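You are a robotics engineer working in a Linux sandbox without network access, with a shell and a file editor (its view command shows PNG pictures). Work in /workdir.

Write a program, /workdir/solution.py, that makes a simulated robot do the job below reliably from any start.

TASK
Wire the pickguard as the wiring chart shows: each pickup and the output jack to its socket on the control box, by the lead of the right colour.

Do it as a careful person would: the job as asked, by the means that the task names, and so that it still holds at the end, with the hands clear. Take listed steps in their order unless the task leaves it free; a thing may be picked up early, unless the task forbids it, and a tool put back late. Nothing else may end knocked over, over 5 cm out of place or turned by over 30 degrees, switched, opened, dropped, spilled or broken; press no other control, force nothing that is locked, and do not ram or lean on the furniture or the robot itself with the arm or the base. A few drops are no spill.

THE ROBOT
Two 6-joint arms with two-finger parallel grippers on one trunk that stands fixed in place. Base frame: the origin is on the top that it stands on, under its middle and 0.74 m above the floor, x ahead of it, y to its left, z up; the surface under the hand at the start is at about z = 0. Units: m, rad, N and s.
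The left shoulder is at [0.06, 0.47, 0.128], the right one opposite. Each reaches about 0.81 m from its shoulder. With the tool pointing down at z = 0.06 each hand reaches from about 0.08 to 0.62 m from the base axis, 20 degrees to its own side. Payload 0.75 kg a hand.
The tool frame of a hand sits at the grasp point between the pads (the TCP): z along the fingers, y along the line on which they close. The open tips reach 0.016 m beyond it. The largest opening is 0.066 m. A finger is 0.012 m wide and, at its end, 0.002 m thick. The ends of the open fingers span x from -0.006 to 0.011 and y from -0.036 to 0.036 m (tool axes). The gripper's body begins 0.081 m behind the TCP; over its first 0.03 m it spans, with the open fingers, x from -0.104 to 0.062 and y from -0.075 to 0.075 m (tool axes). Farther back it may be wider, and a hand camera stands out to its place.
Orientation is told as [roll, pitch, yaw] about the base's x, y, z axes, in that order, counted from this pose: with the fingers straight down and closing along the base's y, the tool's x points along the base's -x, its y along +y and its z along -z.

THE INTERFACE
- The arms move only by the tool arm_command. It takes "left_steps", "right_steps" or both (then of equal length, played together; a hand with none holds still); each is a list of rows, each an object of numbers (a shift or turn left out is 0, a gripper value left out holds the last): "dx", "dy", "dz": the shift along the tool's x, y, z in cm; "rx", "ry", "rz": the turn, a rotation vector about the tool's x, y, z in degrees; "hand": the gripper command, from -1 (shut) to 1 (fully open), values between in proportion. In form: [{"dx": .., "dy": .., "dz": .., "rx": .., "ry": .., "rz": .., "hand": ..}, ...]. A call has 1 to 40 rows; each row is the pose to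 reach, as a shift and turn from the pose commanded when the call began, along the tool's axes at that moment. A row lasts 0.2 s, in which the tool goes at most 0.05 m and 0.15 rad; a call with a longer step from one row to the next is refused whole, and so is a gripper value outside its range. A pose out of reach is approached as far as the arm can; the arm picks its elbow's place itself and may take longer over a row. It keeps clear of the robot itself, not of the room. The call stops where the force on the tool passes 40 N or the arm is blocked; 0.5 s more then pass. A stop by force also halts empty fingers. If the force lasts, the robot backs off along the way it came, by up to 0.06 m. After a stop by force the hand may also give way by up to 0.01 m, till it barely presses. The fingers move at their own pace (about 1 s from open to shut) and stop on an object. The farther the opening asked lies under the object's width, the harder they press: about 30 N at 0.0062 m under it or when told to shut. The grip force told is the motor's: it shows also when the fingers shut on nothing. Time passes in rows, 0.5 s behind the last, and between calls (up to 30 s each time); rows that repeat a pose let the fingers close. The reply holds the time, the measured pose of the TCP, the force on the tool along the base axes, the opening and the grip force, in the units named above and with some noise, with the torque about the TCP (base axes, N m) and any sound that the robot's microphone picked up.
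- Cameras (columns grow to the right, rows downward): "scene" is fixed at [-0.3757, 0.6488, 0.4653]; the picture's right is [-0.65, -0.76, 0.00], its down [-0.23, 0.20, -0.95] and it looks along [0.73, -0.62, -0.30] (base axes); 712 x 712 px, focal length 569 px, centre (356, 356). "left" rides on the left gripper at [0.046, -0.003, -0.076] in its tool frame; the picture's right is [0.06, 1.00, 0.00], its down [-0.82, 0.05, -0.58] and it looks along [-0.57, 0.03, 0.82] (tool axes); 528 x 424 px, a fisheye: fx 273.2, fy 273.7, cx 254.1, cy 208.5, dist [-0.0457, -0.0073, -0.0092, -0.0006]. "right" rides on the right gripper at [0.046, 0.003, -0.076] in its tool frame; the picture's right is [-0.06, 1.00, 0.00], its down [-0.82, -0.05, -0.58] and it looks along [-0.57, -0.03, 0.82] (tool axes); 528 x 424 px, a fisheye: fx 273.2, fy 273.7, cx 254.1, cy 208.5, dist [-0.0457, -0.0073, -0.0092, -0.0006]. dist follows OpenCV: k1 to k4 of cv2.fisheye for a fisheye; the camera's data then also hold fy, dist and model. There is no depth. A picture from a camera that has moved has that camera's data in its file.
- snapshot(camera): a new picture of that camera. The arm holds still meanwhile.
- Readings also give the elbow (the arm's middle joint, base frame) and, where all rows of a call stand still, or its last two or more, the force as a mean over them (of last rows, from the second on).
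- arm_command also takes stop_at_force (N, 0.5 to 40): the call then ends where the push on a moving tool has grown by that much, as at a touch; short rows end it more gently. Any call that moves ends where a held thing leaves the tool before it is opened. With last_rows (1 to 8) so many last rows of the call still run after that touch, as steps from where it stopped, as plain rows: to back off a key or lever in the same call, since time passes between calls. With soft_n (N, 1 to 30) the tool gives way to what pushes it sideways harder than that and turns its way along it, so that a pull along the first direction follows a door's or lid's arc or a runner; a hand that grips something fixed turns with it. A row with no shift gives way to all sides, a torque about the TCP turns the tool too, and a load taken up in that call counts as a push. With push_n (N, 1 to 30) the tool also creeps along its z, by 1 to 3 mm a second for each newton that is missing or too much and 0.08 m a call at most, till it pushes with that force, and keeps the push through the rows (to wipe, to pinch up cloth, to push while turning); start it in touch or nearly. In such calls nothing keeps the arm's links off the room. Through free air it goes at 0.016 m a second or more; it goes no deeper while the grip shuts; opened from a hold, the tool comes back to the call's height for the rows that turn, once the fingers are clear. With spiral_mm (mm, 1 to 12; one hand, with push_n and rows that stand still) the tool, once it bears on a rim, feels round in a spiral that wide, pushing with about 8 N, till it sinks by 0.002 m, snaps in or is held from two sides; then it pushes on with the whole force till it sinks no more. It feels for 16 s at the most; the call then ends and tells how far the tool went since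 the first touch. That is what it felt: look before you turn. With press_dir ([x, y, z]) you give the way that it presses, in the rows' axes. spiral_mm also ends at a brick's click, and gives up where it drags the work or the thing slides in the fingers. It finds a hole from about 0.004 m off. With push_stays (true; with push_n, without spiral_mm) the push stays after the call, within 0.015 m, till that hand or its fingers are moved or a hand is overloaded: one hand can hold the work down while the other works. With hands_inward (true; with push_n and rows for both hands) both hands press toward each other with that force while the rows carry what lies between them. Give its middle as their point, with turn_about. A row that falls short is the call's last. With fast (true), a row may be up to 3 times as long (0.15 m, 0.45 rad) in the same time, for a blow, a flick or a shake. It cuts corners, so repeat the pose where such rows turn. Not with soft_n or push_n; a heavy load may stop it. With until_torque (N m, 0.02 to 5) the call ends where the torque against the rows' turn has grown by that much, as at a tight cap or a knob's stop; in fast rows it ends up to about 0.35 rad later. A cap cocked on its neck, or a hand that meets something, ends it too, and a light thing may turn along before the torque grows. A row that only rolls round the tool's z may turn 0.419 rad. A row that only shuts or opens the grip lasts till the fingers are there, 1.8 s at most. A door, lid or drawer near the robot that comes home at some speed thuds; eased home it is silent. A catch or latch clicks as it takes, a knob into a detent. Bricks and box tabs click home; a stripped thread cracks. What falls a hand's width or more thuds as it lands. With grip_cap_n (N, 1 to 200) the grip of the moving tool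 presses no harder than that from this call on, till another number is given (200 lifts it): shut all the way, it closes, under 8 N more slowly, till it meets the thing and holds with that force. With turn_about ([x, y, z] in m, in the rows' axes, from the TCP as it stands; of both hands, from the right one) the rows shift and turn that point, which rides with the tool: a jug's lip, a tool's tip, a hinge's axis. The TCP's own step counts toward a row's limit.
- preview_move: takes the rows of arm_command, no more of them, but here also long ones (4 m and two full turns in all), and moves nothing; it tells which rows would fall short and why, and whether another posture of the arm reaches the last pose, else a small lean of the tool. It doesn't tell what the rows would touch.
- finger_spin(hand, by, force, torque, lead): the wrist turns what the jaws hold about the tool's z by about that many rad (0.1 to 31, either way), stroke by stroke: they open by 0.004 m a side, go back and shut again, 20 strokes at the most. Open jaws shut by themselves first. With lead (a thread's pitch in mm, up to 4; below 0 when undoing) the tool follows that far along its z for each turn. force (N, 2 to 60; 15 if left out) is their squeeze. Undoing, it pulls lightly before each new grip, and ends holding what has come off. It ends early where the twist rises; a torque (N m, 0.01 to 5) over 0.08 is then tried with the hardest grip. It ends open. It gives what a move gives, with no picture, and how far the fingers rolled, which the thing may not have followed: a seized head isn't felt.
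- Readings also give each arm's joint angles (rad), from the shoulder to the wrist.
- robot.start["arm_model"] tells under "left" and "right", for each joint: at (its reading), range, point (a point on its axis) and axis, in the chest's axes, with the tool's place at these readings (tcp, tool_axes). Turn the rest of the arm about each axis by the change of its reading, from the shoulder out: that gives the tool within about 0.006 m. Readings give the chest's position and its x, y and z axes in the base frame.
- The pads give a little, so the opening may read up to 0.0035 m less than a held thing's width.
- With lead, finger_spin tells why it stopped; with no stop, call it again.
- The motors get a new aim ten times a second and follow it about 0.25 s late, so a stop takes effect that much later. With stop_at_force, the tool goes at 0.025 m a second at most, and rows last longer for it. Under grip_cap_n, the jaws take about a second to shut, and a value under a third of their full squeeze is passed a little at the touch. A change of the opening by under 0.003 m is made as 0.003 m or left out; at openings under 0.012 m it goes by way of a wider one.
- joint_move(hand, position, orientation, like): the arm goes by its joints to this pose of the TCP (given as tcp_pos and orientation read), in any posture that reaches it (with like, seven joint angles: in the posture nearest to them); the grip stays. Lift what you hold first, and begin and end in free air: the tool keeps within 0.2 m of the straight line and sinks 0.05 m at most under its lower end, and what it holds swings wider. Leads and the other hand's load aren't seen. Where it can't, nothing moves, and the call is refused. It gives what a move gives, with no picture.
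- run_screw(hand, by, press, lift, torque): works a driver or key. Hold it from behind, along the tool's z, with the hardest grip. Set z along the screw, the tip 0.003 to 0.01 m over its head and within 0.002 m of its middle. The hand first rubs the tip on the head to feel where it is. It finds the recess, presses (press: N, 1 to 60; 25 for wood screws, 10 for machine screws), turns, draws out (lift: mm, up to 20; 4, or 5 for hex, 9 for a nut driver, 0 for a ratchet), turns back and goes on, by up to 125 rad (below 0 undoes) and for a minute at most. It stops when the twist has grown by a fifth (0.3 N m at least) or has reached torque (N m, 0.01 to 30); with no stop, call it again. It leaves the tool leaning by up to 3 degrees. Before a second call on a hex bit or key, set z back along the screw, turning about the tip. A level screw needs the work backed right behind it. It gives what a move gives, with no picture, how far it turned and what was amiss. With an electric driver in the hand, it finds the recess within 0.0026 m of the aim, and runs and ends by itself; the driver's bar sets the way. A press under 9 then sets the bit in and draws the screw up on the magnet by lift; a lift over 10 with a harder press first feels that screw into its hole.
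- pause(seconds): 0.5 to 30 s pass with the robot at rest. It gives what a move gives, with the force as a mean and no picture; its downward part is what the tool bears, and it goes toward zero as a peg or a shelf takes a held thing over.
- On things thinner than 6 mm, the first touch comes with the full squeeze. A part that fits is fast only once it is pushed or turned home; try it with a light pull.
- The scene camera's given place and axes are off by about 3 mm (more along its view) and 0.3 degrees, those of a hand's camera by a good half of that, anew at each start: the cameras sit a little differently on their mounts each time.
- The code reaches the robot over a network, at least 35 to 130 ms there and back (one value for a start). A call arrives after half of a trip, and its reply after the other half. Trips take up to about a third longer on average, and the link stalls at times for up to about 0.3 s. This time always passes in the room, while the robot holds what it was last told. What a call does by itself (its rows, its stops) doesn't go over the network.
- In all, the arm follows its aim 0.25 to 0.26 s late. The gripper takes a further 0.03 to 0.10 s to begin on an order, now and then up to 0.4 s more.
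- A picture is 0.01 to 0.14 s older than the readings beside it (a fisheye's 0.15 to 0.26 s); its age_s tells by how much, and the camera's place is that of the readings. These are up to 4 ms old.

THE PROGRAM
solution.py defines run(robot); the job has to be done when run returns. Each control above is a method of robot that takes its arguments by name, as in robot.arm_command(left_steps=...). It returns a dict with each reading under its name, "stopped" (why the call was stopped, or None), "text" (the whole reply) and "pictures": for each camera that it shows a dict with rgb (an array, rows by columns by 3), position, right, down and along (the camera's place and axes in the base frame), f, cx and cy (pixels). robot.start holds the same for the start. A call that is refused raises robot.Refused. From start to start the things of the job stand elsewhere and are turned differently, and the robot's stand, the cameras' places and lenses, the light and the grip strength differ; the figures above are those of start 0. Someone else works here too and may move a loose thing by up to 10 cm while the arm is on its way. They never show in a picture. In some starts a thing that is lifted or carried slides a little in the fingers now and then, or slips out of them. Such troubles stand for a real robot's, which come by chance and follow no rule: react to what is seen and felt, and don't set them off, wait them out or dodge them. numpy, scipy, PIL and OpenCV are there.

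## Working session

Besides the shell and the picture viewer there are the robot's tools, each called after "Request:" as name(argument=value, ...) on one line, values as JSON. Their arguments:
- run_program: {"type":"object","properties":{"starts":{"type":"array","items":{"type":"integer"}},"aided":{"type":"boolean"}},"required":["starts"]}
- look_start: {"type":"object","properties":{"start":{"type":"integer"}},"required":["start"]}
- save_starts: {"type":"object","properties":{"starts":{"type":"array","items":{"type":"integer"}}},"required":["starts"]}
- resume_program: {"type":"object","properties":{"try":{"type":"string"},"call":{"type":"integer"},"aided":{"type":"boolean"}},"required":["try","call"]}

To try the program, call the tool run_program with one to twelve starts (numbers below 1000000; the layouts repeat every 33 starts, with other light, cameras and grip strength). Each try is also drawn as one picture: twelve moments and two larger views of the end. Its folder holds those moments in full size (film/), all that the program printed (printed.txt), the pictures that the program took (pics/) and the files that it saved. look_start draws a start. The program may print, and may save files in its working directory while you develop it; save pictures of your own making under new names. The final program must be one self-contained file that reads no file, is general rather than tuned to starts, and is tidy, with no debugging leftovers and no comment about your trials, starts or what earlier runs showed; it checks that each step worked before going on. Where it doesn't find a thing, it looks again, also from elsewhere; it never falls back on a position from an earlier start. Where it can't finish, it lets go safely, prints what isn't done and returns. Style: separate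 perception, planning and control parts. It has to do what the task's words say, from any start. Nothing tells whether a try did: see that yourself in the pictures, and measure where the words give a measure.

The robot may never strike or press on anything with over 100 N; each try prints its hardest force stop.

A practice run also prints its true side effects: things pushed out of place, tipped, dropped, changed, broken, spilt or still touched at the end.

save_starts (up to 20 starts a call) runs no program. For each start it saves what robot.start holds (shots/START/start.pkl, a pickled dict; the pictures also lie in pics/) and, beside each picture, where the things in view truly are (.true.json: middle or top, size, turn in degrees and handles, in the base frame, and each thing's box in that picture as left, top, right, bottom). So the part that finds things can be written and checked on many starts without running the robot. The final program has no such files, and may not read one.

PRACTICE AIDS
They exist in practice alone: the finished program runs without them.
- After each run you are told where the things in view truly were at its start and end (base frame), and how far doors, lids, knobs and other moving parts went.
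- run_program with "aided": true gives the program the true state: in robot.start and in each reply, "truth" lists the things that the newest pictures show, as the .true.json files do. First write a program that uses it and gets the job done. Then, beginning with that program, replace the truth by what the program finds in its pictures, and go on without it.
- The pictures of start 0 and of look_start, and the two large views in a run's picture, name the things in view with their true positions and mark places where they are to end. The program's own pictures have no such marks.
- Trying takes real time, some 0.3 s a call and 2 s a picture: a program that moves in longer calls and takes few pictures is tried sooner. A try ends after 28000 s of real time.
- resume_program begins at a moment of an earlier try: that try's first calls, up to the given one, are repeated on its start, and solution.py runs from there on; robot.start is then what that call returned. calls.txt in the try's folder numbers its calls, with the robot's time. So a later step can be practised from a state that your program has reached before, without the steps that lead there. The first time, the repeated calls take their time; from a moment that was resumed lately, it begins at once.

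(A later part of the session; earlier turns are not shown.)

```bash
cd /workdir && cat src/e_task.py
```

```text
# ============================================================================
# Control: the job
# ============================================================================

# What the gripper reads on a plug's body, on a body with a cord beside it, and on a cord, which sinks into the pads.
ON_BODY, ON_BODY_AND_CORD, ON_CORD = (0.0075, 0.0105), (0.0075, 0.0135), (-0.001, 0.004)
PIN_LENGTH = PIN_TIP - BODY_HALF
# The gap up to which a plug counts as home: after a click alone, and after it was taken anew and pushed again.
CLICKED_GAP, HOME_GAP = 0.0006, 0.002
FOREMOST_GRIP = 0.0035  # ahead of the body's middle; fingers farther on may meet the socket before the plug is home
HOLE_REACH = 0.0023     # how far off its middle a hole still takes the pin
RELEASE_OPENING = 0.02
ATTEMPTS, ROUNDS = 10, 3
# Tries at a socket: whether the plug is taken to be tilted in the fingers, and the aim left of and above the hole.
AIMS = [(True, (0, 0)), (False, (0, 0)), (True, (0, -0.0017)), (True, (0, 0.0017)), (False, (0.0015, 0)),
        (False, (-0.0015, 0))]


class Seat:
    """What was heard, seen and done at a socket since its plug went in."""

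    def __init__(self, clicked=False, hindered=True):
        self.clicked = clicked
        self.hindered = hindered    # whether the fingers may have kept the plug from going all the way
        self.pushes = 0             # after the plug was taken anew
        self.pinching = False       # whether another cord is caught between plug and socket

    @property
    def allowed_gap(self):
        """The gap up to which the plug counts as home; one that never clicked is first pushed a few more times."""
        if self.pushes >= (1 if self.clicked else 3):
            return HOME_GAP
        return CLICKED_GAP if self.clicked and not self.hindered else -np.inf


class Job:
    def __init__(self, robot):
        self.robot = robot
        self.hands = {side: Hand(robot.start, side) for side in ("right", "left")}
        self.arms = {side: Arm(robot, hand) for side, hand in self.hands.items()}
        self.survey = Survey(list(self.hands.values()), (*BOARD_SEARCH[0][:2], 0.0))
        self.board = self.survey.board
        self.filled = set()     # sockets that have a plug in them
        self.seats = {socket: Seat() for socket in SOCKETS}
        self.unplugged = []     # sockets whose plug was pulled out again
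        self.seen = {colour: [] for colour in COLOURS}
        self.tried = []         # grasps
        self.misses = 0         # grasps in a row that got no plug
        self.parked = set()

    # ---- arms

    def use(self, side):
        """An arm, with the other one out of its way."""
        for other in self.arms:
            if other != side:
                self.park(other)
        self.parked.discard(side)
        return self.arms[side]

    def park(self, side):
        if side not in self.parked:
            self.arms[side].park()
            self.parked.add(side)

    def view_from(self, side, position, angles):
        """A view from a hand pose; None if the arm can't get there."""
        arm = self.use(side)
        try:
            arm.go(position, np.array(angles, float), opening=FULL_OPENING)
        except Unreachable:
            return None
        return arm.look()

    # ---- finding things

    def locate_board(self):
        """Find the board and learn the hands' errors from it; gives whether that worked."""
        for position in BOARD_SEARCH:
            view = self.view_from("right", position, (0, 0, 0))
            if view is not None and self.survey.add(view):
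                break
        else:
            return False
        for side, poses in SURVEY_POSES.items():
            for position, angles in poses:
                view = self.view_from(side, self.board.to_base(position), np.add(angles, UP * self.board.pose[2]))
                if view is not None:
                    self.survey.add(view)
            counts = self.survey.refine()
            self.survey.balance(self.hands[side])
            #D note('survey', side, np.array(counts), self.board.pose * 1000, self.hands[side].errors * 1000)
        #D keep(self)
        views = [view for view, _ in self.survey.views]
        for colour in COLOURS:
            self.seen[colour] = distinct([plug for view in views for plug in self.find(find_plugs, view, colour)
                                          if plug.score > 0.75])
        return sum(count > 60 and view.hand.side == "right" for count, view in zip(counts, views)) >= 5

    def sighting(self, view, colour):
        return Sighting(view, colour, self.board, [plug_in_socket(self.board, socket) for socket in self.filled])

    def find(self, finder, view, colour):
        """The loose plugs or the cords of a colour that a view shows on this part of the bench."""
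        return [thing for thing in finder(self.sighting(view, colour), self.board)
                if within(thing.centre[0], (0.05, 0.65)) and within(self.board.to_local(thing.centre)[1], (-0.43, 0.5))
                and not is_plugged_in(thing, self.board, WIRING[colour])]

    def last_seen(self, colour):
        return self.seen[colour][0].centre if self.seen[colour] else self.board.socket(WIRING[colour][0]) - [0.15, 0, 0]

    def search(self, colour):
        """The loose plugs of a lead, looked for first where they were seen last."""
        wanted, plugs = sum(socket not in self.filled for socket in WIRING[colour]), []
        for count, lookout in enumerate(lookouts_near(self.last_seen(colour))):
            view = self.view_from(*lookout)
            if view is not None:
                plugs = distinct(plugs + self.find(find_plugs, view, colour))
            clear = [plug for plug in plugs if plug.score > 0.75]
            if len(clear) >= (wanted if count < 6 else 1) and self.misses % 4 != 3:
                break
        self.seen[colour] = (clear if len(clear) >= wanted else plugs)[:wanted + 2]
        #D note('search', colour, [show(p) for p in plugs[:3]])
        return self.seen[colour]

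    def views_over(self, grasp):
        """Close views of a grasp's place from both sides and from above, as far as the arm can get there."""
        angles, views = (0, grasp.lean, grasp.angles[2]), []
        for sideways in (0.045, -0.045, 0.0):
            for part in (1.0, 0.5):
                position = grasp.plug.centre + hand_axes(angles) @ [0.02 * part, sideways * part, 0.085]
                view = self.view_from(grasp.side, position, angles)
                if view is not None:
                    views.append(view)
                    break
        return views

    def inspect(self, grasp, colour):
        """Look closely at a grasp's plug; gives it and the last sighting, or None."""
        sightings = [self.sighting(view, colour) for view in self.views_over(grasp)]
        if not sightings:
            return None
        starts = [grasp.plug] + nearest(find_plugs(sightings[-1], self.board), grasp.plug.centre, 0.025)[:1]
        plug = max((fit_plug(sightings, start) for start in starts), key=lambda plug: plug.score)
        #D note('inspect', len(sightings), show(plug), truth(colour, plug))
        return (settled(plug, self.board), sightings[-1]) if plug.score > 0.6 else None

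    def inspect_cord(self, grasp, colour):
        """The same for a stretch of cord. One that stands high off the table seems to lie elsewhere in each view."""
        views, rough = self.views_over(grasp), grasp.plug
        near = [cord for view in views for cord in nearest(self.find(find_cords, view, colour), rough.centre, 0.02)[:1]]
        #D note('cord views', len(views), [round(np.cross(rough.axis, cord.centre - rough.centre)[2] * 1000, 1) for cord in near])
        if len(near) < 2 or np.ptp([np.cross(rough.axis, cord.centre)[2] for cord in near]) > 0.011:
            return None
        yaw = rough.yaw + wrap(2 * (near[-1].yaw - rough.yaw)) / 2
        return Plug(near[-1].centre, yaw, 0.0), self.sighting(views[-1], colour)

    def gap_at(self, socket, colour):
        """Look at a socket: how far its plug is from home, or None if it has none."""
        clearness, gap, cord = 0.0, None, 0.0
        for pose in socket_views(self.board, socket):
            view = self.view_from(*pose)
            if view is not None:
                clearness, gap = max((clearness, gap), measure_gap(view, colour, self.board, socket),
                                     key=lambda result: result[0])
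                cord = max(cord, cord_at_socket(view, colour, self.board, socket))
                #D note('cord', socket, cord)
            if clearness > 0.75:
                break
        if clearness < 0.45:
            self.filled.discard(socket)
            return None
        self.filled.add(socket)
        self.seats[socket].pinching = cord > 0.6 and gap > 0
        return gap

    # ---- taking and laying down

    def planner(self, colour):
        others = [plug for plugs in self.seen.values() for plug in plugs]
        return LeadPlanner(self.hands, self.board, colour, self.filled, others)

    def approach(self, grasp):
        """The way to a grasp; None if there is none."""
        arm, position, angles = self.use(grasp.side), grasp.position, grasp.angles
        above = position + 0.05 * hand_axes(angles)[:, 2]
        margin = 0.008 * heading(bearing(arm.hand, above)[0]) + 0.003 * UP
        return arm.route(*lifted(arm.hand, above, angles, above[2]), (position, angles), (position - margin, angles))

    def choose_grasp(self, colour):
        """The best grasp on a loose plug of a lead, after a close look; None if there is none."""
        plugs, inspected, best = self.search(colour), {}, None
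        options = self.planner(colour).plug_grasps(plugs, self.tried)
        while options and (best is None or options[0].cost < best.cost):
            grasp = options.pop(0)
            key = grasp.plug, grasp.side
            if inspected.get(key, True) is None or self.approach(grasp) is None:
                continue
            if key not in inspected:
                inspected[key] = self.inspect(grasp, colour)
            if inspected[key] is None:
                continue
            plug, sighting = inspected[key]
            if abs(wrap(plug.yaw - grasp.plug.yaw)) > 0.6:
                # The plug lies otherwise than it seemed to from afar, so its grasps are planned anew.
                inspected[key], inspected[plug, grasp.side] = None, (plug, sighting)
                options += [new for new in self.planner(colour).plug_grasps([plug], self.tried)
                            if new.side == grasp.side]
                options.sort(key=lambda option: option.cost)
                continue
            grasp.plug = plug
            grasp.fit_fingers(sighting, self.board)
            #D note('grasp', grasp.side, grasp.backwards, grasp.lean, grasp.angles, grasp.along, grasp.opening, grasp.aside, grasp.crowded, 'cost %.2f blocked %.2f' % (grasp.cost, grasp.blocked))
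            grasp.cost += 15 * max(grasp.blocked - 0.01, 0)
            if (grasp.blocked < 1 or grasp.set_to_rake(self.board)) and (best is None or grasp.cost < best.cost):
                best = grasp
        return best

    def pick(self, grasp, widths):
        """Carry out a grasp and lift what the fingers got; gives the plug in the hand frame, or None."""
        self.tried.append(grasp)
        arm, angles, position, stations = self.arms[grasp.side], grasp.angles, grasp.position, self.approach(grasp)
        if stations is None:
            return None
        up, level = hand_axes(angles)[:, 2], grasp.plug.pitch == 0
        arm.move(*stations, opening=grasp.opening)
        arm.touch_down(position, angles, 0.005 if level else 0.0)
        x, _, z = (grasp.plug.centre - arm.position) @ hand_axes(arm.angles)
        if level and z > -GRIP_DEPTH - 0.0025:
            z = -GRIP_DEPTH
        held = Plug((x, 0, z), 0.0, grasp.plug.pitch - arm.angles[1])
        #D note('down', (grasp.plug.centre - arm.position) @ hand_axes(arm.angles) * 1000, arm.reply[arm.side + '_force'])
        if (arm.position - position) @ up < 0.005:
            if grasp.crowded and level:
                arm.rise_to(min(arm.position[2], position[2] + 0.001) + 2 * CORD_RADIUS)
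            arm.grip(0.0)
        elif grasp.aside:
            # A finger found no room between the plug and what lies beside it, so it rakes the plug away from that.
            away = np.sign(grasp.aside) * hand_axes(angles)[:, 1]
            arm.play(arm.path([(position + far * away + 0.003 * up, angles) for far in (0.004, 0.02)], 0.003))
            #D note('raked', (arm.position - position) @ hand_axes(angles) * 1000, arm.reply[arm.side + '_force'])
        #D note('shut', arm.width, show(held))
        start = arm.position
        if within(arm.width, widths):
            arm.play([arm.joints_for(start + 0.012 * up, angles, arm.q)])
        if (arm.position - start) @ up > 0.004 and within(arm.width, widths):
            return held
        arm.relax()
        arm.grip(grasp.opening)
        arm.draw_back()
        return None

    def carry_into_open(self, grasp, socket):
        arm = self.arms[grasp.side]
        poses = (sliding_poses(self.board, arm.position, arm.angles, grasp)
                 or spreading_poses(self.board, arm.position, arm.angles, grasp, socket))
        if poses and arm.can_follow(poses):
            arm.move(*poses, step=0.01, tolerance=0.01)
        #D note('slid', len(poses), arm.position * 1000)
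        arm.draw_back()
        pose = turning_pose(arm.hand, self.board, arm.position, arm.angles)
        if pose is not None:
            with contextlib.suppress(Unreachable):
                arm.go(*pose, height=CARRY_HEIGHT)

    def lay_down(self, grasp):
        """Lay what a grasp holds at the best place that the arm can get to, else where it was; gives that place."""
        arm = self.arms[grasp.side]
        for _, position, angles in grasp.places[:60] + [(None, grasp.position + 0.003 * UP, grasp.angles)]:
            stations = arm.route(position + 0.03 * UP, angles, (position, angles), height=CARRY_HEIGHT)
            if stations is not None:
                arm.move(*stations, tolerance=0.015)
                arm.touch_down(position, angles, 0.0)
                break
        #D note('laid', arm.position * 1000, arm.angles, arm.width)
        place = arm.position
        self.let_go(arm)
        return place

    @staticmethod
    def let_go(arm):
        arm.grip(RELEASE_OPENING)
        arm.draw_back()

    def tug(self, colour):
        """Pull a lead into the open by its cord, to free a plug that can't be taken where it lies."""
        stuck = self.last_seen(colour)
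        views = [self.view_from(*lookout) for lookout in lookouts_near(stuck)[:3]]
        cords = distinct([cord for view in views if view is not None for cord in self.find(find_cords, view, colour)])
        options = filter(self.approach, self.planner(colour).cord_grasps(cords, stuck, self.tried))
        #D note('tug', colour, stuck * 1000, len(cords))
        for grasp in itertools.islice(options, 6):
            inspected = self.inspect_cord(grasp, colour)
            if inspected is None:
                continue
            grasp.plug, sighting = inspected
            grasp.fit_fingers(sighting, self.board)
            #D note('cord', grasp.side, show(grasp.plug), grasp.blocked)
            if grasp.blocked < 0.2 and not grasp.crowded and self.pick(grasp, ON_CORD) is not None:
                self.lay_down(grasp)
                return

    # ---- plugging in

    def plug_in(self, expected, colour, socket):
        """Bring the held plug's pin into the socket and push it home; gives whether the pin went in."""
        arm, before = self.arms["right"], Line(self.board, socket, expected)
        clicks = arm.clicks
        arm.go(*before.pose(-0.035, 0.012), height=CARRY_HEIGHT)
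        for tilted, aim in AIMS:
            arm.move(before.pose(-0.035), tolerance=0.003)
            held = find_held(arm.look(), colour, expected)
            #D note('held', colour, socket, arm.width, show(expected), show(held), 'hand', arm.position * 1000, truth(colour, Plug(arm.position, 0, 0)), 'aim', aim)
            if not within(arm.width, ON_BODY):
                return False
            line = Line(self.board, socket, as_tilted(held, expected) if tilted else held, aim)
            if not arm.can_follow([line.pose(-0.022), line.pose(PIN_LENGTH)]):
                continue
            self.close_in(arm, line, hopping=is_spanned(socket, self.filled))
            if self.enter(arm, line):
                slipped = max(line.tip_of(arm)[0] - PIN_LENGTH, 0.0)
                self.seats[socket] = Seat(arm.clicks > clicks, hindered=slipped - held.centre[0] > FOREMOST_GRIP)
                self.let_go(arm)
                return True
        return False

    @staticmethod
    def close_in(arm, line, hopping):
        """Bring the pin near the socket: along the line, or in a hop, so as not to shove a cord ahead of the plug."""
        hop = [line.pose(-0.035, 0.045), line.pose(-0.012, 0.045), line.pose(-0.012, 0.008), line.pose(-0.012)]
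        if hopping and arm.can_follow(hop):
            arm.play(arm.path(hop, 0.008))
        else:
            arm.play(arm.path([line.pose(-0.022)], 0.004))

    def enter(self, arm, line):
        """Try one line, again where the arm strays from it; backs off if the pin misses. Gives whether it went in."""
        for tries_left in reversed(range(4)):
            self.glide(arm, line)
            #D note('glide', line.tip_of(arm) * 1000, 'aim (0, 0)', 'pitch %.2f' % line.angles[1])
            if tries_left and line.stray(arm) > 0.0014:
                continue
            lead = arm.aim - arm.q
            entered = self.push(arm, line, lead, (0.0, 8.0), 0.005)
            if entered:
                line.centre_on(arm)
                self.push(arm, line, lead, (6.0, 18.0), PIN_LENGTH + 0.003, rocking=6)
            #D note('pushed', entered, line.tip_of(arm) * 1000, snapped(arm), LAST_FORCE)
            strayed = line.stray(arm) > HOLE_REACH
            arm.relax()
            if entered:
                return True
            arm.move((arm.position - 0.012 * line.axis, arm.angles), step=0.004, tolerance=0.01)
            if not strayed:
                break
        return False

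    @staticmethod
    def glide(arm, line):
        """Bring the pin up to the socket in ever shorter steps."""
        for depth in (-0.014, -0.008):
            arm.play(arm.path([line.pose(depth)], 0.004))
        for depth in (-0.005, -0.004, -0.003, -0.002):
            arm.play([arm.joints_for(*line.pose(depth), arm.q)])
            if depth > -0.004 and line.stray(arm) < 0.0008:
                return

    @staticmethod
    def push(arm, line, lead, forces, deepest, rocking=0):
        """Push along a line, harder each time it sticks, till just after a click or to a depth; gives whether it did.

        A hard push bends the arm aside, and then the pin binds: it is steered back, so many times at the full force.
        """
        force, steering, clicks = forces[0], np.zeros(2), arm.clicks
        for _ in range(40):
            before, clicked = line.tip_of(arm)[0], arm.clicks > clicks
            pressing = arm.press(*line.pose(before + 0.002), lead, line.axes @ np.r_[force, steering], line.hole)
            tip = line.tip_of(arm)
            #D global LAST_FORCE; LAST_FORCE = force; note('  push', force, steering, tip * 1000, arm.reply['right_force'], arm.width, arm.reply.get('heard', ''))
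            if clicked or tip[0] > deepest:
                return True
            if not pressing or arm.width < 0.002 or (tip[0] < 0.0015 and line.stray(arm) > HOLE_REACH):
                return False
            if tip[0] - before < 0.0007:
                rocking -= force >= forces[1]
                if rocking < 0:
                    return False
                if force >= 14:
                    steering = np.clip(steering - 2500 * tip[1:], -6, 6)
                force = min(force + 2, forces[1])
        return False

    @staticmethod
    def pull(arm, line):
        """Pull a plug straight out of its socket, harder each time it sticks; gives whether it came."""
        force = 4.0
        while force <= 16 and line.tip_of(arm)[0] > -0.002 and within(arm.width, ON_BODY):
            before = line.tip_of(arm)[0]
            arm.press(*line.pose(before - 0.002), 0.0, -force * line.axis, line.hole)
            force += 2 * (before - line.tip_of(arm)[0] < 0.0007)
            #D note('  pull', force, line.tip_of(arm) * 1000, arm.reply['right_force'], arm.width, arm.reply.get('heard', ''))
        arm.relax()
        return line.tip_of(arm)[0] < 0 and within(arm.width, ON_BODY)

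    def take_anew(self, socket, gap, held):
        """Take a plug that is in its socket, so as to hold it as given; gives its line and the joints' lead."""
        arm, line, depth = self.use("right"), Line(self.board, socket, held), PIN_LENGTH - gap
        arm.go(*line.pose(depth - 0.006, 0.03), opening=RELEASE_OPENING, height=CARRY_HEIGHT)
        arm.move(line.pose(depth - 0.006), tolerance=0.002)
        for back in (0.003, 0.0):
            arm.play([arm.joints_for(*line.pose(depth - back), arm.q)])
        lead = arm.aim - arm.q
        arm.grip(0.0)
        #D note('regrip', held.centre[0] > 0, arm.width, line.tip_of(arm) * 1000)
        line.centre_on(arm)
        return line, lead

    def push_home(self, socket, gap, by_boot):
        """Take a plug that hangs in its socket, by its body or behind its shoulder, and push it home."""
        arm, seat = self.arms["right"], self.seats[socket]
        line, lead = self.take_anew(socket, gap, Plug((-BOOT_MIDDLE * by_boot, 0, -GRIP_DEPTH), 0.0, 0.0))
        clicks = arm.clicks
        self.push(arm, line, lead, (4.0, 20.0), PIN_LENGTH + 0.004, rocking=10)
        #D note('pushed', line.tip_of(arm) * 1000, snapped(arm), LAST_FORCE)
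        seat.clicked |= arm.clicks > clicks
        seat.pushes += 1
        arm.relax()
        self.let_go(arm)

    def plug_in_anew(self, socket, colour, gap):
        """Pull a plug out to free the cord that it has caught, and plug it in again."""
        arm, held = self.arms["right"], Plug((0, 0, -GRIP_DEPTH), 0.0, 0.0)
        self.unplugged.append(socket)
        line, _ = self.take_anew(socket, gap, held)
        self.seats[socket] = Seat()
        if not self.pull(arm, line):
            self.let_go(arm)
            return
        self.filled.discard(socket)
        arm.move(line.pose(-0.035), tolerance=0.01)
        grasp = Grasp("right", plug_in_socket(self.board, socket), False, 0, self.board.pose[2])
        grasp.places = self.planner(colour).resting_places(grasp, 0.0)
        self.deliver(grasp, held, socket, colour)

    # ---- the whole

    def fetch(self, socket, colour):
        """Take a loose plug, and either plug it in or lay it ready for that."""
        grasp, held = self.choose_grasp(colour), None
        if grasp is not None:
            # A plug with another cord beside it is first moved clear of that, but only twice in a row.
            grasp.crowded &= sum(other.crowded for other in self.tried[-2:]) < 2
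            held = self.pick(grasp, ON_BODY_AND_CORD)
        if held is None:
            self.misses += 1
            if grasp is None or self.misses % 3 == 0:
                self.tug(colour)
            return
        self.misses = 0
        self.seen[colour] = [plug for plug in self.seen[colour]
                             if np.linalg.norm(plug.centre - grasp.plug.centre) > 0.02]
        self.carry_into_open(grasp, socket)
        self.deliver(grasp, held, socket, colour)

    def deliver(self, grasp, held, socket, colour):
        """Plug in what a grasp holds; lay it down if it isn't held ready for that, or doesn't go in."""
        arm = self.arms[grasp.side]
        if grasp.ready_to_insert and within(arm.width, ON_BODY):
            self.filled.add(socket)
            self.seats[socket] = Seat()
            with contextlib.suppress(Unreachable):
                if self.plug_in(held, colour, socket):
                    return
        place = self.lay_down(grasp) if within(arm.width, ON_BODY_AND_CORD) else arm.position
        self.seen[colour].insert(0, Plug(place, 0.0, 0.0))

    def advance(self, socket, colour, attempt):
        """Do what a socket needs next; gives whether its plug was seen to be home."""
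        gap = self.gap_at(socket, colour) if socket in self.filled else None
        if gap is None:
            self.fetch(socket, colour)
        elif self.seats[socket].pinching and self.unplugged.count(socket) < 3:
            self.plug_in_anew(socket, colour, gap)
        elif gap < self.seats[socket].allowed_gap:
            return True
        else:
            self.push_home(socket, gap, by_boot=attempt % 2 == 1)
        return False

    def is_home(self, socket, colour):
        gap = self.gap_at(socket, colour)
        return gap is not None and gap < HOME_GAP and not self.seats[socket].pinching

    def safely(self, step, *arguments):
        """Do a step; if an arm can't follow, leave whatever the hands hold and lift them clear."""
        try:
            return step(*arguments)
        except (Unreachable, self.robot.Refused):
            #D import traceback; note(traceback.format_exc())
            for side in self.arms.keys() - self.parked:
                with contextlib.suppress(Unreachable, self.robot.Refused):
                    self.let_go(self.arms[side])
                with contextlib.suppress(Unreachable, self.robot.Refused):
                    self.park(side)
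            return None

    def do(self):
        """Do the job; gives what is left undone."""
        if not self.safely(self.locate_board):
            return ["the pickguard was not found"]
        undone = ends = [(socket, colour) for colour, sockets in WIRING.items() for socket in sockets]
        for _ in range(ROUNDS):
            for socket, colour in undone:
                for attempt in range(ATTEMPTS):
                    if self.safely(self.advance, socket, colour, attempt):
                        break
            undone = [end for end in ends if not self.safely(self.is_home, *end)]
            if not undone:
                break
        return [f"the {colour} plug is not home in {socket}" for socket, colour in undone]


def run(robot):
    #D robot = spy(robot)
    job = Job(robot)
    undone = job.do()
    for side in job.arms:
        job.safely(job.park, side)
    print("Not done: " + "; ".join(undone) if undone else "All four leads are plugged in as the chart shows.")
```

```bash
cd /workdir && cat src/c_plan.py
```

```text
# ============================================================================
# Planning
# ============================================================================

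# The wiring chart: each lead's colour and its two sockets, in the order in which they are plugged.
WIRING = {"blue": ("B", "BRIDGE"), "yellow": ("M", "MIDDLE"), "red": ("OUT", "JACK"), "white": ("N", "NECK")}
CORD_LENGTH = {"blue": 0.235, "yellow": 0.295, "red": 0.20, "white": 0.335}
# The span of y before the board in which a cord can swing without leaving the bench or meeting other work.
OPEN_SPAN = (-0.19, 0.22)

GRIP_DEPTH = 0.0102     # from the TCP down to the axis of a plug that is taken with the finger tips on the table
# A finger's inner and outer faces: distance out from the pad, and height over the tip.
FINGER_SECTION = [(0.0, 0.0), (0.002, 0.0), (0.005, 0.010), (0.011, 0.026), (0.022, 0.05)]
# Openings with which a plug is taken, each with the hand's distance to the left of the plug.
FINGER_GAPS = [(0.022, 0.0), (0.017, 0.0), (0.018, 0.003), (0.018, -0.003)]
EYE = np.array([-0.046, 0.0, 0.076])     # about where a hand has its camera, in the hand frame
ARM_LENGTH, HAND_LENGTH = 0.596, 0.2     # shoulder to wrist with the elbow still bent; wrist to TCP
REACH = 0.58                             # from the shoulder, with the fingers down on the table
WRIST_TURN = 2.8                         # of the hand, either way from the direction of the arm
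TRAVEL_HEIGHT, CARRY_HEIGHT = 0.10, 0.08
PARKED = {"right": (0.28, -0.45, 0.22), "left": (0.28, 0.40, 0.22)}

# Hand poses from which the bench is searched for the board, and for leads.
BOARD_SEARCH = [(0.36, -0.19, 0.20), (0.30, -0.22, 0.24), (0.38, -0.28, 0.22), (0.33, -0.12, 0.22)]
LOOKOUTS = ([("right", place, 0.0) for place in
             [(0.25, -0.45), (0.39, -0.47), (0.20, -0.28), (0.31, -0.28), (0.18, -0.10), (0.30, -0.10), (0.24, 0.03)]]
            + [("left", place, 0.0) for place in [(0.19, 0.14), (0.30, 0.14), (0.41, 0.15), (0.50, 0.22)]]
            + [("right", place, 1.5) for place in [(0.25, -0.38), (0.25, -0.20), (0.25, -0.03), (0.37, -0.35)]]
            + [("right", place, -1.2) for place in [(0.20, -0.32), (0.36, -0.20), (0.33, -0.05), (0.48, -0.46)]])
LOOKOUT_HEIGHT, LOOKOUT_PITCH = 0.16, 0.3

# Hand poses in the board frame, varied enough to tell the joints' offsets from the camera's.
SURVEY_POSES = {
    "right": [((-0.03, -0.17, 0.11), (0, 0.15, 0)), ((-0.06, -0.20, 0.09), (0, -0.3, 0.3)),
              ((-0.05, -0.05, 0.10), (0, -0.2, 0)), ((-0.14, 0.0, 0.11), (0, -0.1, 0.2)),
              ((-0.04, 0.11, 0.10), (0, 0.1, 0)), ((0.0, 0.08, 0.14), (0, 0, -1.2)),
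              ((-0.02, 0.0, 0.16), (0.35, 0.3, 0)), ((0.02, -0.08, 0.14), (0, 0, 1.3)),
              ((-0.05, -0.10, 0.13), (0, 0.45, 0.6)), ((0.0, 0.0, 0.17), (0, 0.1, 2.6))],
    "left": [((-0.05, 0.22, 0.14), (0, -0.1, -0.8)), ((-0.06, 0.19, 0.11), (0, -0.25, 0)),
             ((-0.16, 0.20, 0.11), (0, -0.2, -0.4)), ((-0.08, 0.21, 0.11), (-0.35, 0.2, 0.2)),
             ((0.0, 0.25, 0.12), (0, -0.1, -1.57)), ((0.04, 0.25, 0.15), (0.2, 0, -2.3)),
             ((-0.14, 0.30, 0.13), (0, -0.45, -0.9))]}


def socket_views(board, socket):
    """Hand poses that show a socket, as (side, position, angles): from above, and aslant to get out of glare."""
    for side, sideways, pitch, yaw in (("right", 0.0, 0.1, 0.0), ("right", -0.12, -0.3, 1.5), ("right", 0.0, 0.1, -1.3),
                                       ("right", 0.12, 0.1, -1.57), ("left", 0.12, -0.3, -1.5)):
        angles = (0, pitch, board.pose[2] + yaw)
        yield side, board.to_base([-0.01, SOCKETS[socket] + sideways, 0.18]) - hand_axes(angles) @ EYE, angles


def bearing(hand, position):
    """Direction and distance of a place from a hand's shoulder."""
    x, y = position[:2] - hand.chain.points[0, :2]
    return np.arctan2(y, x), np.hypot(x, y)


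def lifted(hand, position, angles, height):
    """The pose at a height above a position, drawn toward the shoulder where it would be out of reach."""
    place = np.r_[position[:2], height]
    wrist = place + HAND_LENGTH * hand_axes(angles)[:, 2] - hand.chain.points[1]
    excess = np.hypot(*wrist[:2]) - np.sqrt(ARM_LENGTH ** 2 - wrist[2] ** 2)
    return place - max(excess, 0) * unit(wrist * [1, 1, 0]), angles


def lookouts_near(place):
    """The lookouts as (side, position, angles), those that see a place best first."""
    def cost(lookout):
        _, position, yaw = lookout
        return np.linalg.norm(position - 0.04 * heading(yaw)[:2] - place[:2]) + 0.08 * (yaw != 0)

    return [(side, (*position, LOOKOUT_HEIGHT), (0, LOOKOUT_PITCH, yaw))
            for side, position, yaw in sorted(LOOKOUTS, key=cost)]


class Grasp:
    """A way to take a plug: by which arm, which way round, and with what lean of the hand."""

    def __init__(self, side, plug, backwards, lean, yaw):
        self.side, self.plug, self.backwards, self.lean, self.yaw = side, plug, backwards, lean, yaw
        self.along, self.aside, self.opening = 0.0, 0.0, 0.022
        self.cost, self.blocked, self.crowded, self.places = 0.0, 0.0, False, []
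        self.partner = None     # the lead's other plug, where it lies beside this one

    @property
    def ready_to_insert(self):
        return self.side == "right" and not self.backwards and self.lean == 0 and not self.crowded

    @property
    def angles(self):
        yaw = self.yaw + wrap(self.plug.yaw + np.pi * self.backwards - self.yaw)
        return np.array([0.0, np.clip(self.plug.pitch, -0.6, 0.6) * (-1) ** self.backwards + self.lean, yaw])

    @property
    def position(self):
        angles = self.angles
        return self.holding_at(self.plug.at(self.along) + self.aside * hand_axes(angles)[:, 1], angles)

    def holding_at(self, centre, angles):
        """Where the hand is when it has the plug at a place."""
        return centre + hand_axes(angles)[:, 2] * (GRIP_DEPTH + 0.006 * abs(self.lean))

    def repeats(self, other):
        return ((self.side, self.backwards, self.lean) == (other.side, other.backwards, other.lean)
                and np.linalg.norm(self.plug.centre - other.plug.centre) < 0.01)

    def swept_points(self, nearest):
        """Points on the ground that the finger tips pass as they shut, from so near the plug's axis outward."""
        reach = self.opening / 2 + 0.004
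        local = level_grid((-0.011, -reach), (0.005, reach + 1e-4), -0.014, 0.001).reshape(-1, 3)
        return self.position + local[np.abs(local[:, 1] + self.aside) > nearest] @ hand_axes(self.angles).T

    def meets_board(self, board, margin, depth=0.003):
        """Whether the open fingers, thicker by a margin, would sink so deep into the board or what stands on it."""
        local = [(x, side * (self.opening / 2 + out + margin * (out > 0)), up - 0.016)
                 for x in (-0.010, -0.004, 0.003) for side in (-1, 1) for out, up in FINGER_SECTION]
        points = self.position + np.array(local) @ hand_axes(self.angles).T
        ground = ground_height(board, points)
        return np.any((ground > 0) & (ground - points[:, 2] > depth))

    def fit_fingers(self, sighting, board):
        """Choose the hand's place at the plug and the opening that keep the fingers clearest of cords and board."""
        choices = []
        for along, (opening, aside) in itertools.product((0.0, 0.002, -0.002, -0.004), FINGER_GAPS):
            self.along, self.opening, self.aside = along, opening, aside
            others = sighting.share(sighting.other_leads, self.swept_points(0.0055))
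            blocked = (others + sighting.share(sighting.own_lead, self.swept_points(0.008))
                       + 0.15 * self.meets_board(board, 0.002) + self.meets_board(board, -0.001))
            cost = blocked + 2 * abs(along) - 3 * opening + 12 * abs(aside)
            choices.append((cost, blocked, others > 0.025, along, opening, aside))
        _, self.blocked, self.crowded, self.along, self.opening, self.aside = min(choices)

    def set_to_rake(self, board):
        """Put a finger over the edge that the plug lies against, to rake it away; gives whether the edge is low."""
        left, right = ground_height(board, self.plug.centre + np.outer((0.012, -0.012), hand_axes(self.angles)[:, 1]))
        self.along, self.opening, self.aside = 0.0, 0.018, 0.003 * np.sign(right - left)
        return self.aside != 0 and self.lean == 0 and not self.meets_board(board, 0.0, BOARD_TOP + 0.003)


def grasps_of(hands, plug, leans):
    """The grasps on a plug that the arms' reach and the wrists allow."""
    for (side, hand), backwards, lean in itertools.product(hands.items(), (False, True), leans):
        direction, distance = bearing(hand, plug.centre)
        twist = wrap(plug.yaw + np.pi * backwards - direction)
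        if distance < REACH and abs(twist) < WRIST_TURN:
            yield Grasp(side, plug, backwards, lean, direction + twist)


class LeadPlanner:
    """Plans how to move one lead without winding up its cord or sweeping things away with it."""

    def __init__(self, hands, board, colour, filled, others):
        self.hands, self.board, self.colour, self.others = hands, board, colour, others
        first, second = WIRING[colour]
        self.anchor = first if first in filled else second if second in filled else None
        self.socket = second if self.anchor == first else first

    def from_anchor(self, place):
        """The way from where the cord leaves its plugged end to a place, in the board frame."""
        return self.board.to_local(place)[:2] - (-0.04, SOCKETS[self.anchor])

    def strain(self, place, slack):
        """How much farther a place is from the lead's plugged end than a length of cord reaches with ease."""
        return 0.0 if self.anchor is None else max(np.linalg.norm(self.from_anchor(place)) - 0.75 * slack, 0.0)

    def easy_turn(self, plug, partner):
        """The turn that points a plug at the sockets and unwinds its cord."""
        pin = wrap(plug.yaw - self.board.pose[2])
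        if self.anchor is not None:
            x, y = self.from_anchor(plug.centre)
            chord = np.arctan2(y, x) % (2 * np.pi)
            return 2 * np.pi * (SOCKETS[self.socket] < SOCKETS[self.anchor]) - chord - wrap(pin - chord)
        if partner is not None:
            sense = -np.sign(np.cross(plug.axis, partner.centre - plug.centre)[2])
            return sense * (-sense * pin % (2 * np.pi))
        return -pin

    def open_places(self):
        """Places on the table before the board, each with a cost for its distance from the socket and other leads."""
        leads = [other.at(np.linspace(-0.1, 0.0, 6)) for other in self.others]
        for x, y in itertools.product((-0.21, -0.18, -0.15, -0.12), np.linspace(*OPEN_SPAN, 15)):
            place = self.board.to_base([x, y, PLUG_RADIUS + 0.002])
            if 0.21 < bearing(self.hands["right"], place)[1] < 0.52:
                yield place, (2 * abs(y - SOCKETS[self.socket]) + 4 * abs(x + 0.175)
                              + sum(np.linalg.norm(lead - place, axis=1).min() < 0.04 for lead in leads))

    def resting_places(self, grasp, easy):
        """Hand poses that lay a held plug ready for the right hand, as (cost, position, angles), the best first."""
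        hand, pin, poses = self.hands[grasp.side], grasp.plug.yaw - self.board.pose[2], []
        for place, cost in self.open_places():
            direction, distance = bearing(hand, place)
            way = np.linalg.norm(place - grasp.plug.centre)
            cost += way + (way < 0.04) + 50 * (self.strain(place, CORD_LENGTH[self.colour]) + max(distance - 0.55, 0))
            for rest in np.radians([-60, -30, 0, 30, 60, 90, 120]):
                # The cord may turn the plug back a good way, and the right hand must still be able to take it.
                awkward = max(abs(rest - bearing(self.hands["right"], place)[0]) - 1.5, 0)
                twist = wrap(grasp.yaw + rest - pin - direction)
                if abs(twist) < WRIST_TURN - 0.1:
                    angles = np.array([0.0, grasp.lean, direction + twist])
                    turning = turn_cost(angles[2] - grasp.yaw - rest, easy) + 0.1 * abs(rest) + 0.5 * awkward
                    poses.append((cost + turning, grasp.holding_at(place, angles), angles))
        return sorted(poses, key=lambda pose: pose[0])

    def plug_grasps(self, plugs, tried):
        """All ways to take one of the plugs: the most direct first, those tried before late."""
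        options, middle = [], self.board.to_base([-0.2, np.mean(OPEN_SPAN), 0])
        for plug in plugs:
            partner = next((other for other in plugs if other is not plug and plug.axis @ other.axis > 0.5
                            and np.linalg.norm(other.centre - plug.centre) < 0.08), None)
            easy = self.easy_turn(plug, partner)
            # A plug's cord swings toward its partner as it turns; that side should be the open bench.
            swing = 0.0 if partner is None else unit(partner.centre - plug.centre) @ unit(middle - plug.centre)
            for grasp in grasps_of(self.hands, plug, (0, 0.4, -0.4)):
                grasp.partner, grasp.places = partner, self.resting_places(grasp, easy)
                distance = bearing(self.hands[grasp.side], plug.centre)[1]
                grasp.cost = (turn_cost(self.board.pose[2] - grasp.yaw, easy) if grasp.ready_to_insert
                              else 2 + grasp.places[0][0])
                grasp.cost += (2 * abs(grasp.lean) + 4 * (plug.score < 0.7) - plug.score - 0.7 * swing
                               + 5 * max(0.22 - distance, distance - 0.5, 0)
                               + 1.5 * sum(grasp.repeats(other) for other in tried))
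                options.append(grasp)
        return sorted(options, key=lambda grasp: grasp.cost)

    def cord_grasps(self, cords, stuck, tried):
        """Ways to take the cord near a stuck plug and pull it into the open, the best first."""
        options = []
        for cord in cords:
            tail = np.linalg.norm(cord.centre - stuck)
            for grasp in grasps_of(self.hands, cord, (0,)):
                hand, slack = self.hands[grasp.side], CORD_LENGTH[self.colour] - tail
                grasp.places = sorted(
                    ((10 * abs(np.linalg.norm(place - cord.centre) - 0.07) + 6 * self.board.to_local(place)[0]
                      + 50 * max(self.strain(place, slack) - self.strain(cord.centre, slack), 0)
                      + 50 * max(bearing(hand, place)[1] - 0.55, 0), place + 0.02 * UP, grasp.angles)
                     for place, _ in self.open_places()), key=lambda pose: pose[0])
                grasp.cost = (10 * tail + grasp.places[0][0] + 0.3 * (grasp.side == "left")
                              + 0.2 * abs(grasp.yaw - bearing(hand, cord.centre)[0])
                              + sum(grasp.repeats(other) for other in tried))
                if tail > 0.03 and not grasp.meets_board(self.board, 0.002):
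                    options.append(grasp)
        return sorted(options, key=lambda grasp: grasp.cost)


def turn_cost(angle, easy):
    """The cost of turning a plug by an angle: high if that is the other way round than the easy turn."""
    return abs(angle) * (0.1 if abs(angle - easy) < np.pi else 2.0)


def sliding_poses(board, position, angles, grasp):
    """Where a held plug goes first, so that its loop of cord swings away from the other work.

    The loop is stiff: it swings toward a plug that is pulled or lifted, and away from one that is pushed.
    """
    forward, inward = heading(grasp.plug.yaw), heading(grasp.plug.yaw + np.pi / 2)
    inward *= -np.sign(inward @ board.axes[:, 1])
    lane = position + np.outer(np.linspace(0, 0.06, 7), inward)[:, None] + np.outer((-0.03, 0, 0.03), forward)
    if (grasp.partner is None or board.to_local(position)[1] < OPEN_SPAN[1]
            or ground_height(board, lane).max() > BOARD_TOP):
        return []
    position = position + forward * (-0.018 if (grasp.partner.centre - position) @ inward > 0 else 0.025)
    return [(position + 0.015 * inward, angles), (position + 0.06 * inward + 0.03 * UP, angles)]


def spreading_poses(board, position, angles, grasp, socket):
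    """Where a held plug goes first if its way leads straight on past its partner, which would loop the cord."""
    way = unit((board.to_base([-0.06, SOCKETS[socket], 0.0]) - position) * [1, 1, 0])
    if grasp.partner is None or not grasp.ready_to_insert or way @ grasp.plug.axis < 0.9:
        return []
    return [(position + 0.06 * unit(grasp.plug.centre - grasp.partner.centre) + 0.045 * UP, angles)]


def turning_pose(hand, board, position, angles):
    """Where a held plug goes, turned as little as can be, before it may be turned; None if it may be turned at once."""
    x, y, _ = board.to_local(position)
    if OPEN_SPAN[0] < y < OPEN_SPAN[1]:
        return None
    place = board.to_base([min(x, -0.13), np.clip(y, *OPEN_SPAN), CARRY_HEIGHT])
    direction = bearing(hand, place)[0]
    return place, np.array([0.0, angles[1], direction + np.clip(angles[2] - direction, -2.7, 2.7)])


def is_spanned(socket, filled):
    """Whether a lead that is plugged in at both ends runs across the way to a socket."""
    return any({first, second} <= filled and within(SOCKETS[socket], sorted((SOCKETS[first], SOCKETS[second])))
               for first, second in WIRING.values())


class Line:
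    """The line along which a held plug goes into a socket, aimed so far left of and above the hole."""

    def __init__(self, board, socket, held, aim=(0, 0)):
        self.axes, self.axis = board.axes, board.axes[:, 0]
        self.hole = board.socket(socket) + self.axes[:, 1:] @ aim
        self.tip = held.at(PIN_TIP)
        self.angles = np.array([0.0, -held.pitch, board.pose[2]])

    def pose(self, depth, above=0.0):
        """The hand's pose with the pin's tip that deep, and that far above the line."""
        return self.hole + depth * self.axis + above * UP - hand_axes(self.angles) @ self.tip, self.angles

    def tip_of(self, arm):
        """How deep the pin's tip is, and how far left of and above the line."""
        return (arm.position + hand_axes(arm.angles) @ self.tip - self.hole) @ self.axes

    def stray(self, arm):
        return np.linalg.norm(self.tip_of(arm)[1:])

    def centre_on(self, arm):
        """Shift the line sideways to where the pin is."""
        self.hole = self.hole + self.axes[:, 1:] @ self.tip_of(arm)[1:]
```

```bash
cd /workdir && cat src/d_arm.py src/a_geom.py
```

```text
# ============================================================================
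# Control: one arm
# ============================================================================

FULL_OPENING = 0.066
DEAD_BAND = np.array([3.0, 0.0, 7.0, 3.0, 4.0, 3.0]) * 1e-3    # joint lag that friction holds, rad
SHOULDER_BAND = 0.032                                           # the same for the shoulder, per m of reach
STIFFNESS = np.array([75.0, 260.0, 220.0, 55.0, 100.0, 6.3])     # N m per rad of joint lag
JOINT_TOLERANCE = np.array([0.7, 0.7, 0.9, 1.2, 1.2, 2.4]) * 1e-3
JOINT_MARGIN = 0.07
LONGEST_LAG = 0.069     # of the hand behind its aim; an arm that lags more counts as blocked
TOUCH_FORCE = 8.5       # more than the joints' friction shows as the hand sinks


class Unreachable(Exception):
    """The arm can't get to a pose."""


class Arm:
    """One arm, moved in true poses: joint offsets and joint friction are made up for."""

    def __init__(self, robot, hand):
        self.robot, self.hand, self.side, self.chain = robot, hand, hand.side, hand.chain
        self.clicks = 0     # heard during this arm's moves
        self.read(robot.start)
        self.aim = self.q.copy()

    def read(self, reply):
        self.reply = reply
        self.clicks += "snap" in str(reply.get("heard"))
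        self.width = reply[self.side + "_gripper_width"]
        q = np.array(reply[self.side + "_joint angles"])[MOVING_JOINTS]
        position, _, jac = self.chain.forward(q)
        gain = jac[:3].T @ np.linalg.inv(jac[:3] @ jac[:3].T + 0.02 * np.eye(3))
        self.q = q + gain @ (reply[self.side + "_tcp_pos"] - position)

    def look(self):
        self.read(self.robot.pause(seconds=0.5))
        return View(self.hand, self.robot.snapshot(camera=self.side)["pictures"][self.side], self.q, self.width)

    @property
    def position(self):
        return self.chain.forward(self.q + self.hand.offset)[0]

    @property
    def angles(self):
        """True roll, pitch and yaw; the yaw counts whole turns of the wrist."""
        angles = Rotation.from_matrix(self.chain.forward(self.q + self.hand.offset)[1] @ TOOL_DOWN).as_euler("xyz")
        wound = np.sign(self.chain.axes[0, 2]) * (self.q[0] - self.q[5])
        angles[2] = wound + wrap(angles[2] - wound)
        return angles

    def joints_for(self, position, angles, seed):
        q = self.chain.inverse(position, tool_axes(angles), seed + self.hand.offset)
        if q is None:
            raise Unreachable
        q = q - self.hand.offset
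        low, high = self.chain.limits.T
        low, high = np.minimum(low + JOINT_MARGIN, self.q - 0.02), np.maximum(high - JOINT_MARGIN, self.q + 0.02)
        if np.any((q < low) | (q > high)):
            raise Unreachable
        return q

    def path(self, stations, step=0.035, swing=0.13):
        """Joint angles along straight lines through (position, angles) stations."""
        position, angles, q, path = self.position, self.angles, self.q, []
        for to_position, to_angles in stations:
            shift, rotation = np.subtract(to_position, position), np.subtract(to_angles, angles)
            count = int(np.ceil(max(np.linalg.norm(shift) / step, np.linalg.norm(rotation) / swing, 0.01)))
            for part in np.arange(1, count + 1) / count:
                q = self.joints_for(position + part * shift, angles + part * rotation, q)
                path.append(q)
            position, angles = np.array(to_position, float), np.array(to_angles, float)
        return path

    def can_follow(self, stations):
        """Whether the stations are in reach and clear of the robot's own body."""
        try:
            path = self.path(stations, 0.05, 0.3)
        except Unreachable:
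            return False
        path = path[::-1][::1 + len(path) // 40][::-1]
        return "fall short" not in self.robot.preview_move(**{self.side + "_steps": self.rows(path)})["text"]

    def route(self, position, angles, *then, height=TRAVEL_HEIGHT):
        """Stations that lead over the things on the bench to a pose, from which further ones can follow; or None."""
        here, position, now = self.position, np.array(position, float), self.angles
        rise = [lifted(self.hand, here, now, height)] if here[2] < height - 0.01 else []
        over = [lifted(self.hand, position, angles, height)] if position[2] < height - 0.01 else []
        direction = bearing(self.hand, (here + position) / 2)[0]
        open_air = np.r_[self.chain.points[0, :2], height + 0.03] + 0.34 * heading(direction)
        for detour in ([], [(open_air, now), (open_air, angles)]):
            stations = rise + detour + over + [(position, angles)]
            if self.can_follow(stations + list(then)):
                return stations
        return None

    def go(self, position, angles, opening=None, tolerance=0.015, height=TRAVEL_HEIGHT):
        stations = self.route(position, angles, height=height)
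        if stations is None:
            raise Unreachable
        self.move(*stations, opening=opening, tolerance=tolerance)

    def move(self, *stations, opening=None, step=0.035, tolerance=0.004):
        self.play(self.path(stations, step), opening)
        position, angles = stations[-1]
        for _ in range(4):
            if (np.linalg.norm(self.position - position) < tolerance
                    and np.linalg.norm(self.angles - angles) < 0.01 + 8 * tolerance):
                return
            if self.reply["stopped"] or np.linalg.norm(self.position - position) > 0.03:
                #D note('move fell short', self.position - position, self.reply['text'].split('\n')[-2:])
                raise Unreachable
            self.play([self.joints_for(position, angles, self.q)])

    def draw_back(self):
        """Draw the hand back along its fingers."""
        position = self.position + 0.045 * hand_axes(self.angles)[:, 2]
        self.move(lifted(self.hand, position, self.angles, position[2]), tolerance=0.012)

    def park(self):
        """Go out of the way with open fingers; by the joints where no straight way is free."""
        position, angles = np.array(PARKED[self.side]), np.zeros(3)
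        try:
            self.go(position, angles, opening=FULL_OPENING)
        except Unreachable:
            self.draw_back()
            self.play([self.joints_for(position, angles, self.chain.rest)], FULL_OPENING)

    def touch_down(self, position, angles, deepest):
        """Lower the hand along its fingers to a pose, and at most so far beyond it, till the tips meet something."""
        up = hand_axes(angles)[:, 2]
        self.move((position + 0.022 * up, angles), tolerance=0.003)
        step = 0.0015 if bearing(self.hand, position)[1] > 0.36 else 0.001
        for height in (0.016, 0.012, 0.009, 0.006, *np.arange(0.004, -deepest - 1e-4, -step)):
            self.play([self.joints_for(position + height * up, angles, self.q)])
            lag, force = (self.position - position) @ up - height, self.reply[self.side + "_force"] @ up
            #D note('  down', round(height * 1000, 1), (self.position - position) @ hand_axes(angles) * 1000, self.reply[self.side + '_force'])
            if self.reply["stopped"] or force > TOUCH_FORCE / (1 + (lag > 0.003)) or lag > 0.01:
                self.relax()
                return

    def rise_to(self, height):
        """Raise the hand by a few millimetres."""
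        place, angles = np.r_[self.position[:2], height], self.angles
        for _ in range(5):
            if abs(self.position[2] - height) > 0.0006:
                self.play([self.joints_for(place, angles, self.q)])
            #D note('  rise', (self.position - place) * 1000)

    def play(self, path, opening=None):
        """Follow a joint path in free air, with each joint's aim ahead by its dead band."""
        q, lead, aims = self.q.copy(), self.aim - self.q, []
        for target in path:
            moves = np.abs(target - q) > JOINT_TOLERANCE
            lead = np.where(moves, np.sign(target - q) * self.band(target), lead)
            q = np.where(moves, target, q)
            aims.append(q + lead)
        before = path[-2] if len(path) > 1 else self.q
        self.send(aims, opening)
        # A joint that has just moved rests at the edge of its dead band, which tells where its aim is.
        band = self.band(self.q)
        lead = np.clip(self.aim - self.q, -band, band)
        self.aim = self.q + np.where((self.q - before) * np.sign(lead) > 0.002, np.sign(lead) * band, lead)

    def band(self, q):
        return DEAD_BAND + np.eye(6)[1] * SHOULDER_BAND * bearing(self.hand, self.chain.forward(q)[0])[1]

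    def press(self, position, angles, lead, force, point):
        """Aim at a pose, and beyond it by the joint lag that makes the hand push with a force at a point.

        Gives whether the arm keeps that up. An overloaded arm may drop its aim without a stop being told.
        """
        q = self.joints_for(position, angles, self.q)
        jac = self.chain.forward(q + self.hand.offset)[2]
        lag = jac.T @ np.r_[force, np.cross(point - position, force)] / STIFFNESS
        self.send([q + lead + lag * LONGEST_LAG / max(np.linalg.norm(jac[:3] @ lag), LONGEST_LAG)])
        asked = STIFFNESS[0] * (self.aim[0] - self.q[0])
        borne = -jac[:, 0] @ np.r_[self.reply[self.side + "_force"], self.reply[self.side + "_ft_torque"]]
        #D note('  torque %.2f %.2f' % (asked, borne))
        if abs(asked) > 2 and borne / asked < 0.4:
            #D note('DROPPED AIM', asked, borne)
            self.aim = self.q.copy()
            return False
        return not self.reply["stopped"]

    def relax(self):
        self.send([self.q])

    def grip(self, opening):
        self.send([self.aim], opening)
        if self.reply["stopped"]:
            self.send([self.aim], opening)

    def rows(self, aims):
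        """Joint aims as shifts and turns of the tool; the turns count on beyond half a turn."""
        position, axes, _ = self.chain.forward(self.aim)
        rows, turned = [], np.zeros(3)
        for aim in aims:
            to_position, to_axes, _ = self.chain.forward(aim)
            short = rotvec(axes.T @ to_axes)
            turned = short - 2 * np.pi * unit(short) if np.linalg.norm(short - turned) > np.pi else short
            values = np.r_[axes.T @ (to_position - position) * 100, np.degrees(turned)]
            rows.append(dict(zip(("dx", "dy", "dz", "rx", "ry", "rz"), map(float, values))))
        return rows

    def send(self, aims, opening=None):
        """Play joint aims as rows of arm_command, with more put between them where a step would be too long."""
        spaced = [self.aim]
        for aim in aims:
            last = spaced[-1]
            (a, a_axes, _), (b, b_axes, _) = self.chain.forward(last), self.chain.forward(aim)
            count = 1 + int(max(np.linalg.norm(b - a) / 0.046, np.linalg.norm(rotvec(a_axes.T @ b_axes)) / 0.143))
            spaced += [last + (aim - last) * k / count for k in range(1, count + 1)]
        for first in range(1, len(spaced), 18):
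            rows = self.rows(spaced[first:first + 18])
            if opening is not None:
                rows = [dict(row, hand=float(np.clip(2 * opening / FULL_OPENING - 1, -1, 1))) for row in rows]
            self.read(self.robot.arm_command(**{self.side + "_steps": rows}))
            self.aim = spaced[first + len(rows) - 1].copy()
            #D if self.reply['stopped'] or 'out of reach' in self.reply['text']: note('STOP', self.reply['text'].split('\n')[-1][:150])
            if self.reply["stopped"] or "out of reach" in self.reply["text"]:
                self.aim = self.q.copy()
                return
import contextlib
import itertools

import numpy as np
import cv2
from scipy import ndimage
from scipy.interpolate import CubicSpline
from scipy.spatial.transform import Rotation

# ============================================================================
# Geometry
# ============================================================================

TOOL_DOWN = np.diag([-1.0, 1.0, -1.0])
UP = np.array([0.0, 0.0, 1.0])
MOVING_JOINTS = [0, 1, 3, 4, 5, 6]


def turn(rotvec):
    """Rotation matrix of a rotation vector."""
    return cv2.Rodrigues(np.asarray(rotvec, float))[0]


def rotvec(matrix):
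    return Rotation.from_matrix(matrix).as_rotvec()


def nearest_rotation(matrix):
    u, _, vt = np.linalg.svd(matrix)
    return u @ vt


def hand_axes(angles):
    """Axes of the hand frame for [roll, pitch, yaw]: with the fingers down, x is ahead, y left and z up."""
    return Rotation.from_euler("xyz", angles).as_matrix()


def tool_axes(angles):
    return hand_axes(angles) @ TOOL_DOWN


def wrap(angle):
    return (angle + np.pi) % (2 * np.pi) - np.pi


def within(value, span):
    return span[0] < value < span[1]


def ramp(values, low, high):
    return np.clip((values - low) / (high - low), 0, 1)


def heading(yaw):
    return np.array([np.cos(yaw), np.sin(yaw), 0.0])


def unit(vector):
    return vector / (np.linalg.norm(vector, axis=-1, keepdims=True) + 1e-12)


class Chain:
    """Kinematics of one arm."""

    def __init__(self, start, side):
        model = start["arm_model"][side]
        chest = np.array(start["chest position"])
        self.rest = np.array(model["at"])[MOVING_JOINTS]
        self.limits = np.array(model["range"])[MOVING_JOINTS]
        self.points = np.array(model["point"])[MOVING_JOINTS] + chest
        self.axes = unit(np.array(model["axis"])[MOVING_JOINTS])
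        self.tcp = np.array(model["tcp"]) + chest
        self.tool = nearest_rotation(np.array(model["tool_axes"]).T)

    def forward(self, q):
        """Tool position, tool axes and Jacobian at the joint angles q."""
        rot, shift = np.eye(3), np.zeros(3)
        axes, points = np.empty((6, 3)), np.empty((6, 3))
        for i in range(6):
            axes[i], points[i] = rot @ self.axes[i], rot @ self.points[i] + shift
            rot = rot @ turn(self.axes[i] * (q[i] - self.rest[i]))
            shift = points[i] - rot @ self.points[i]
        position = rot @ self.tcp + shift
        return position, rot @ self.tool, np.vstack([np.cross(axes, position - points).T, axes.T])

    def inverse(self, position, axes, seed):
        """Joint angles near seed that give the pose, or None."""
        q = np.array(seed, float)
        for _ in range(40):
            here, rot, jac = self.forward(q)
            error = np.r_[position - here, rotvec(axes @ rot.T)]
            if np.abs(error).max() < 1e-5:
                return q
            step = np.linalg.solve(jac.T @ jac + 1e-6 * np.eye(6), jac.T @ error)
            q += step * min(1.0, 0.3 / np.abs(step).max())
        return None
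```

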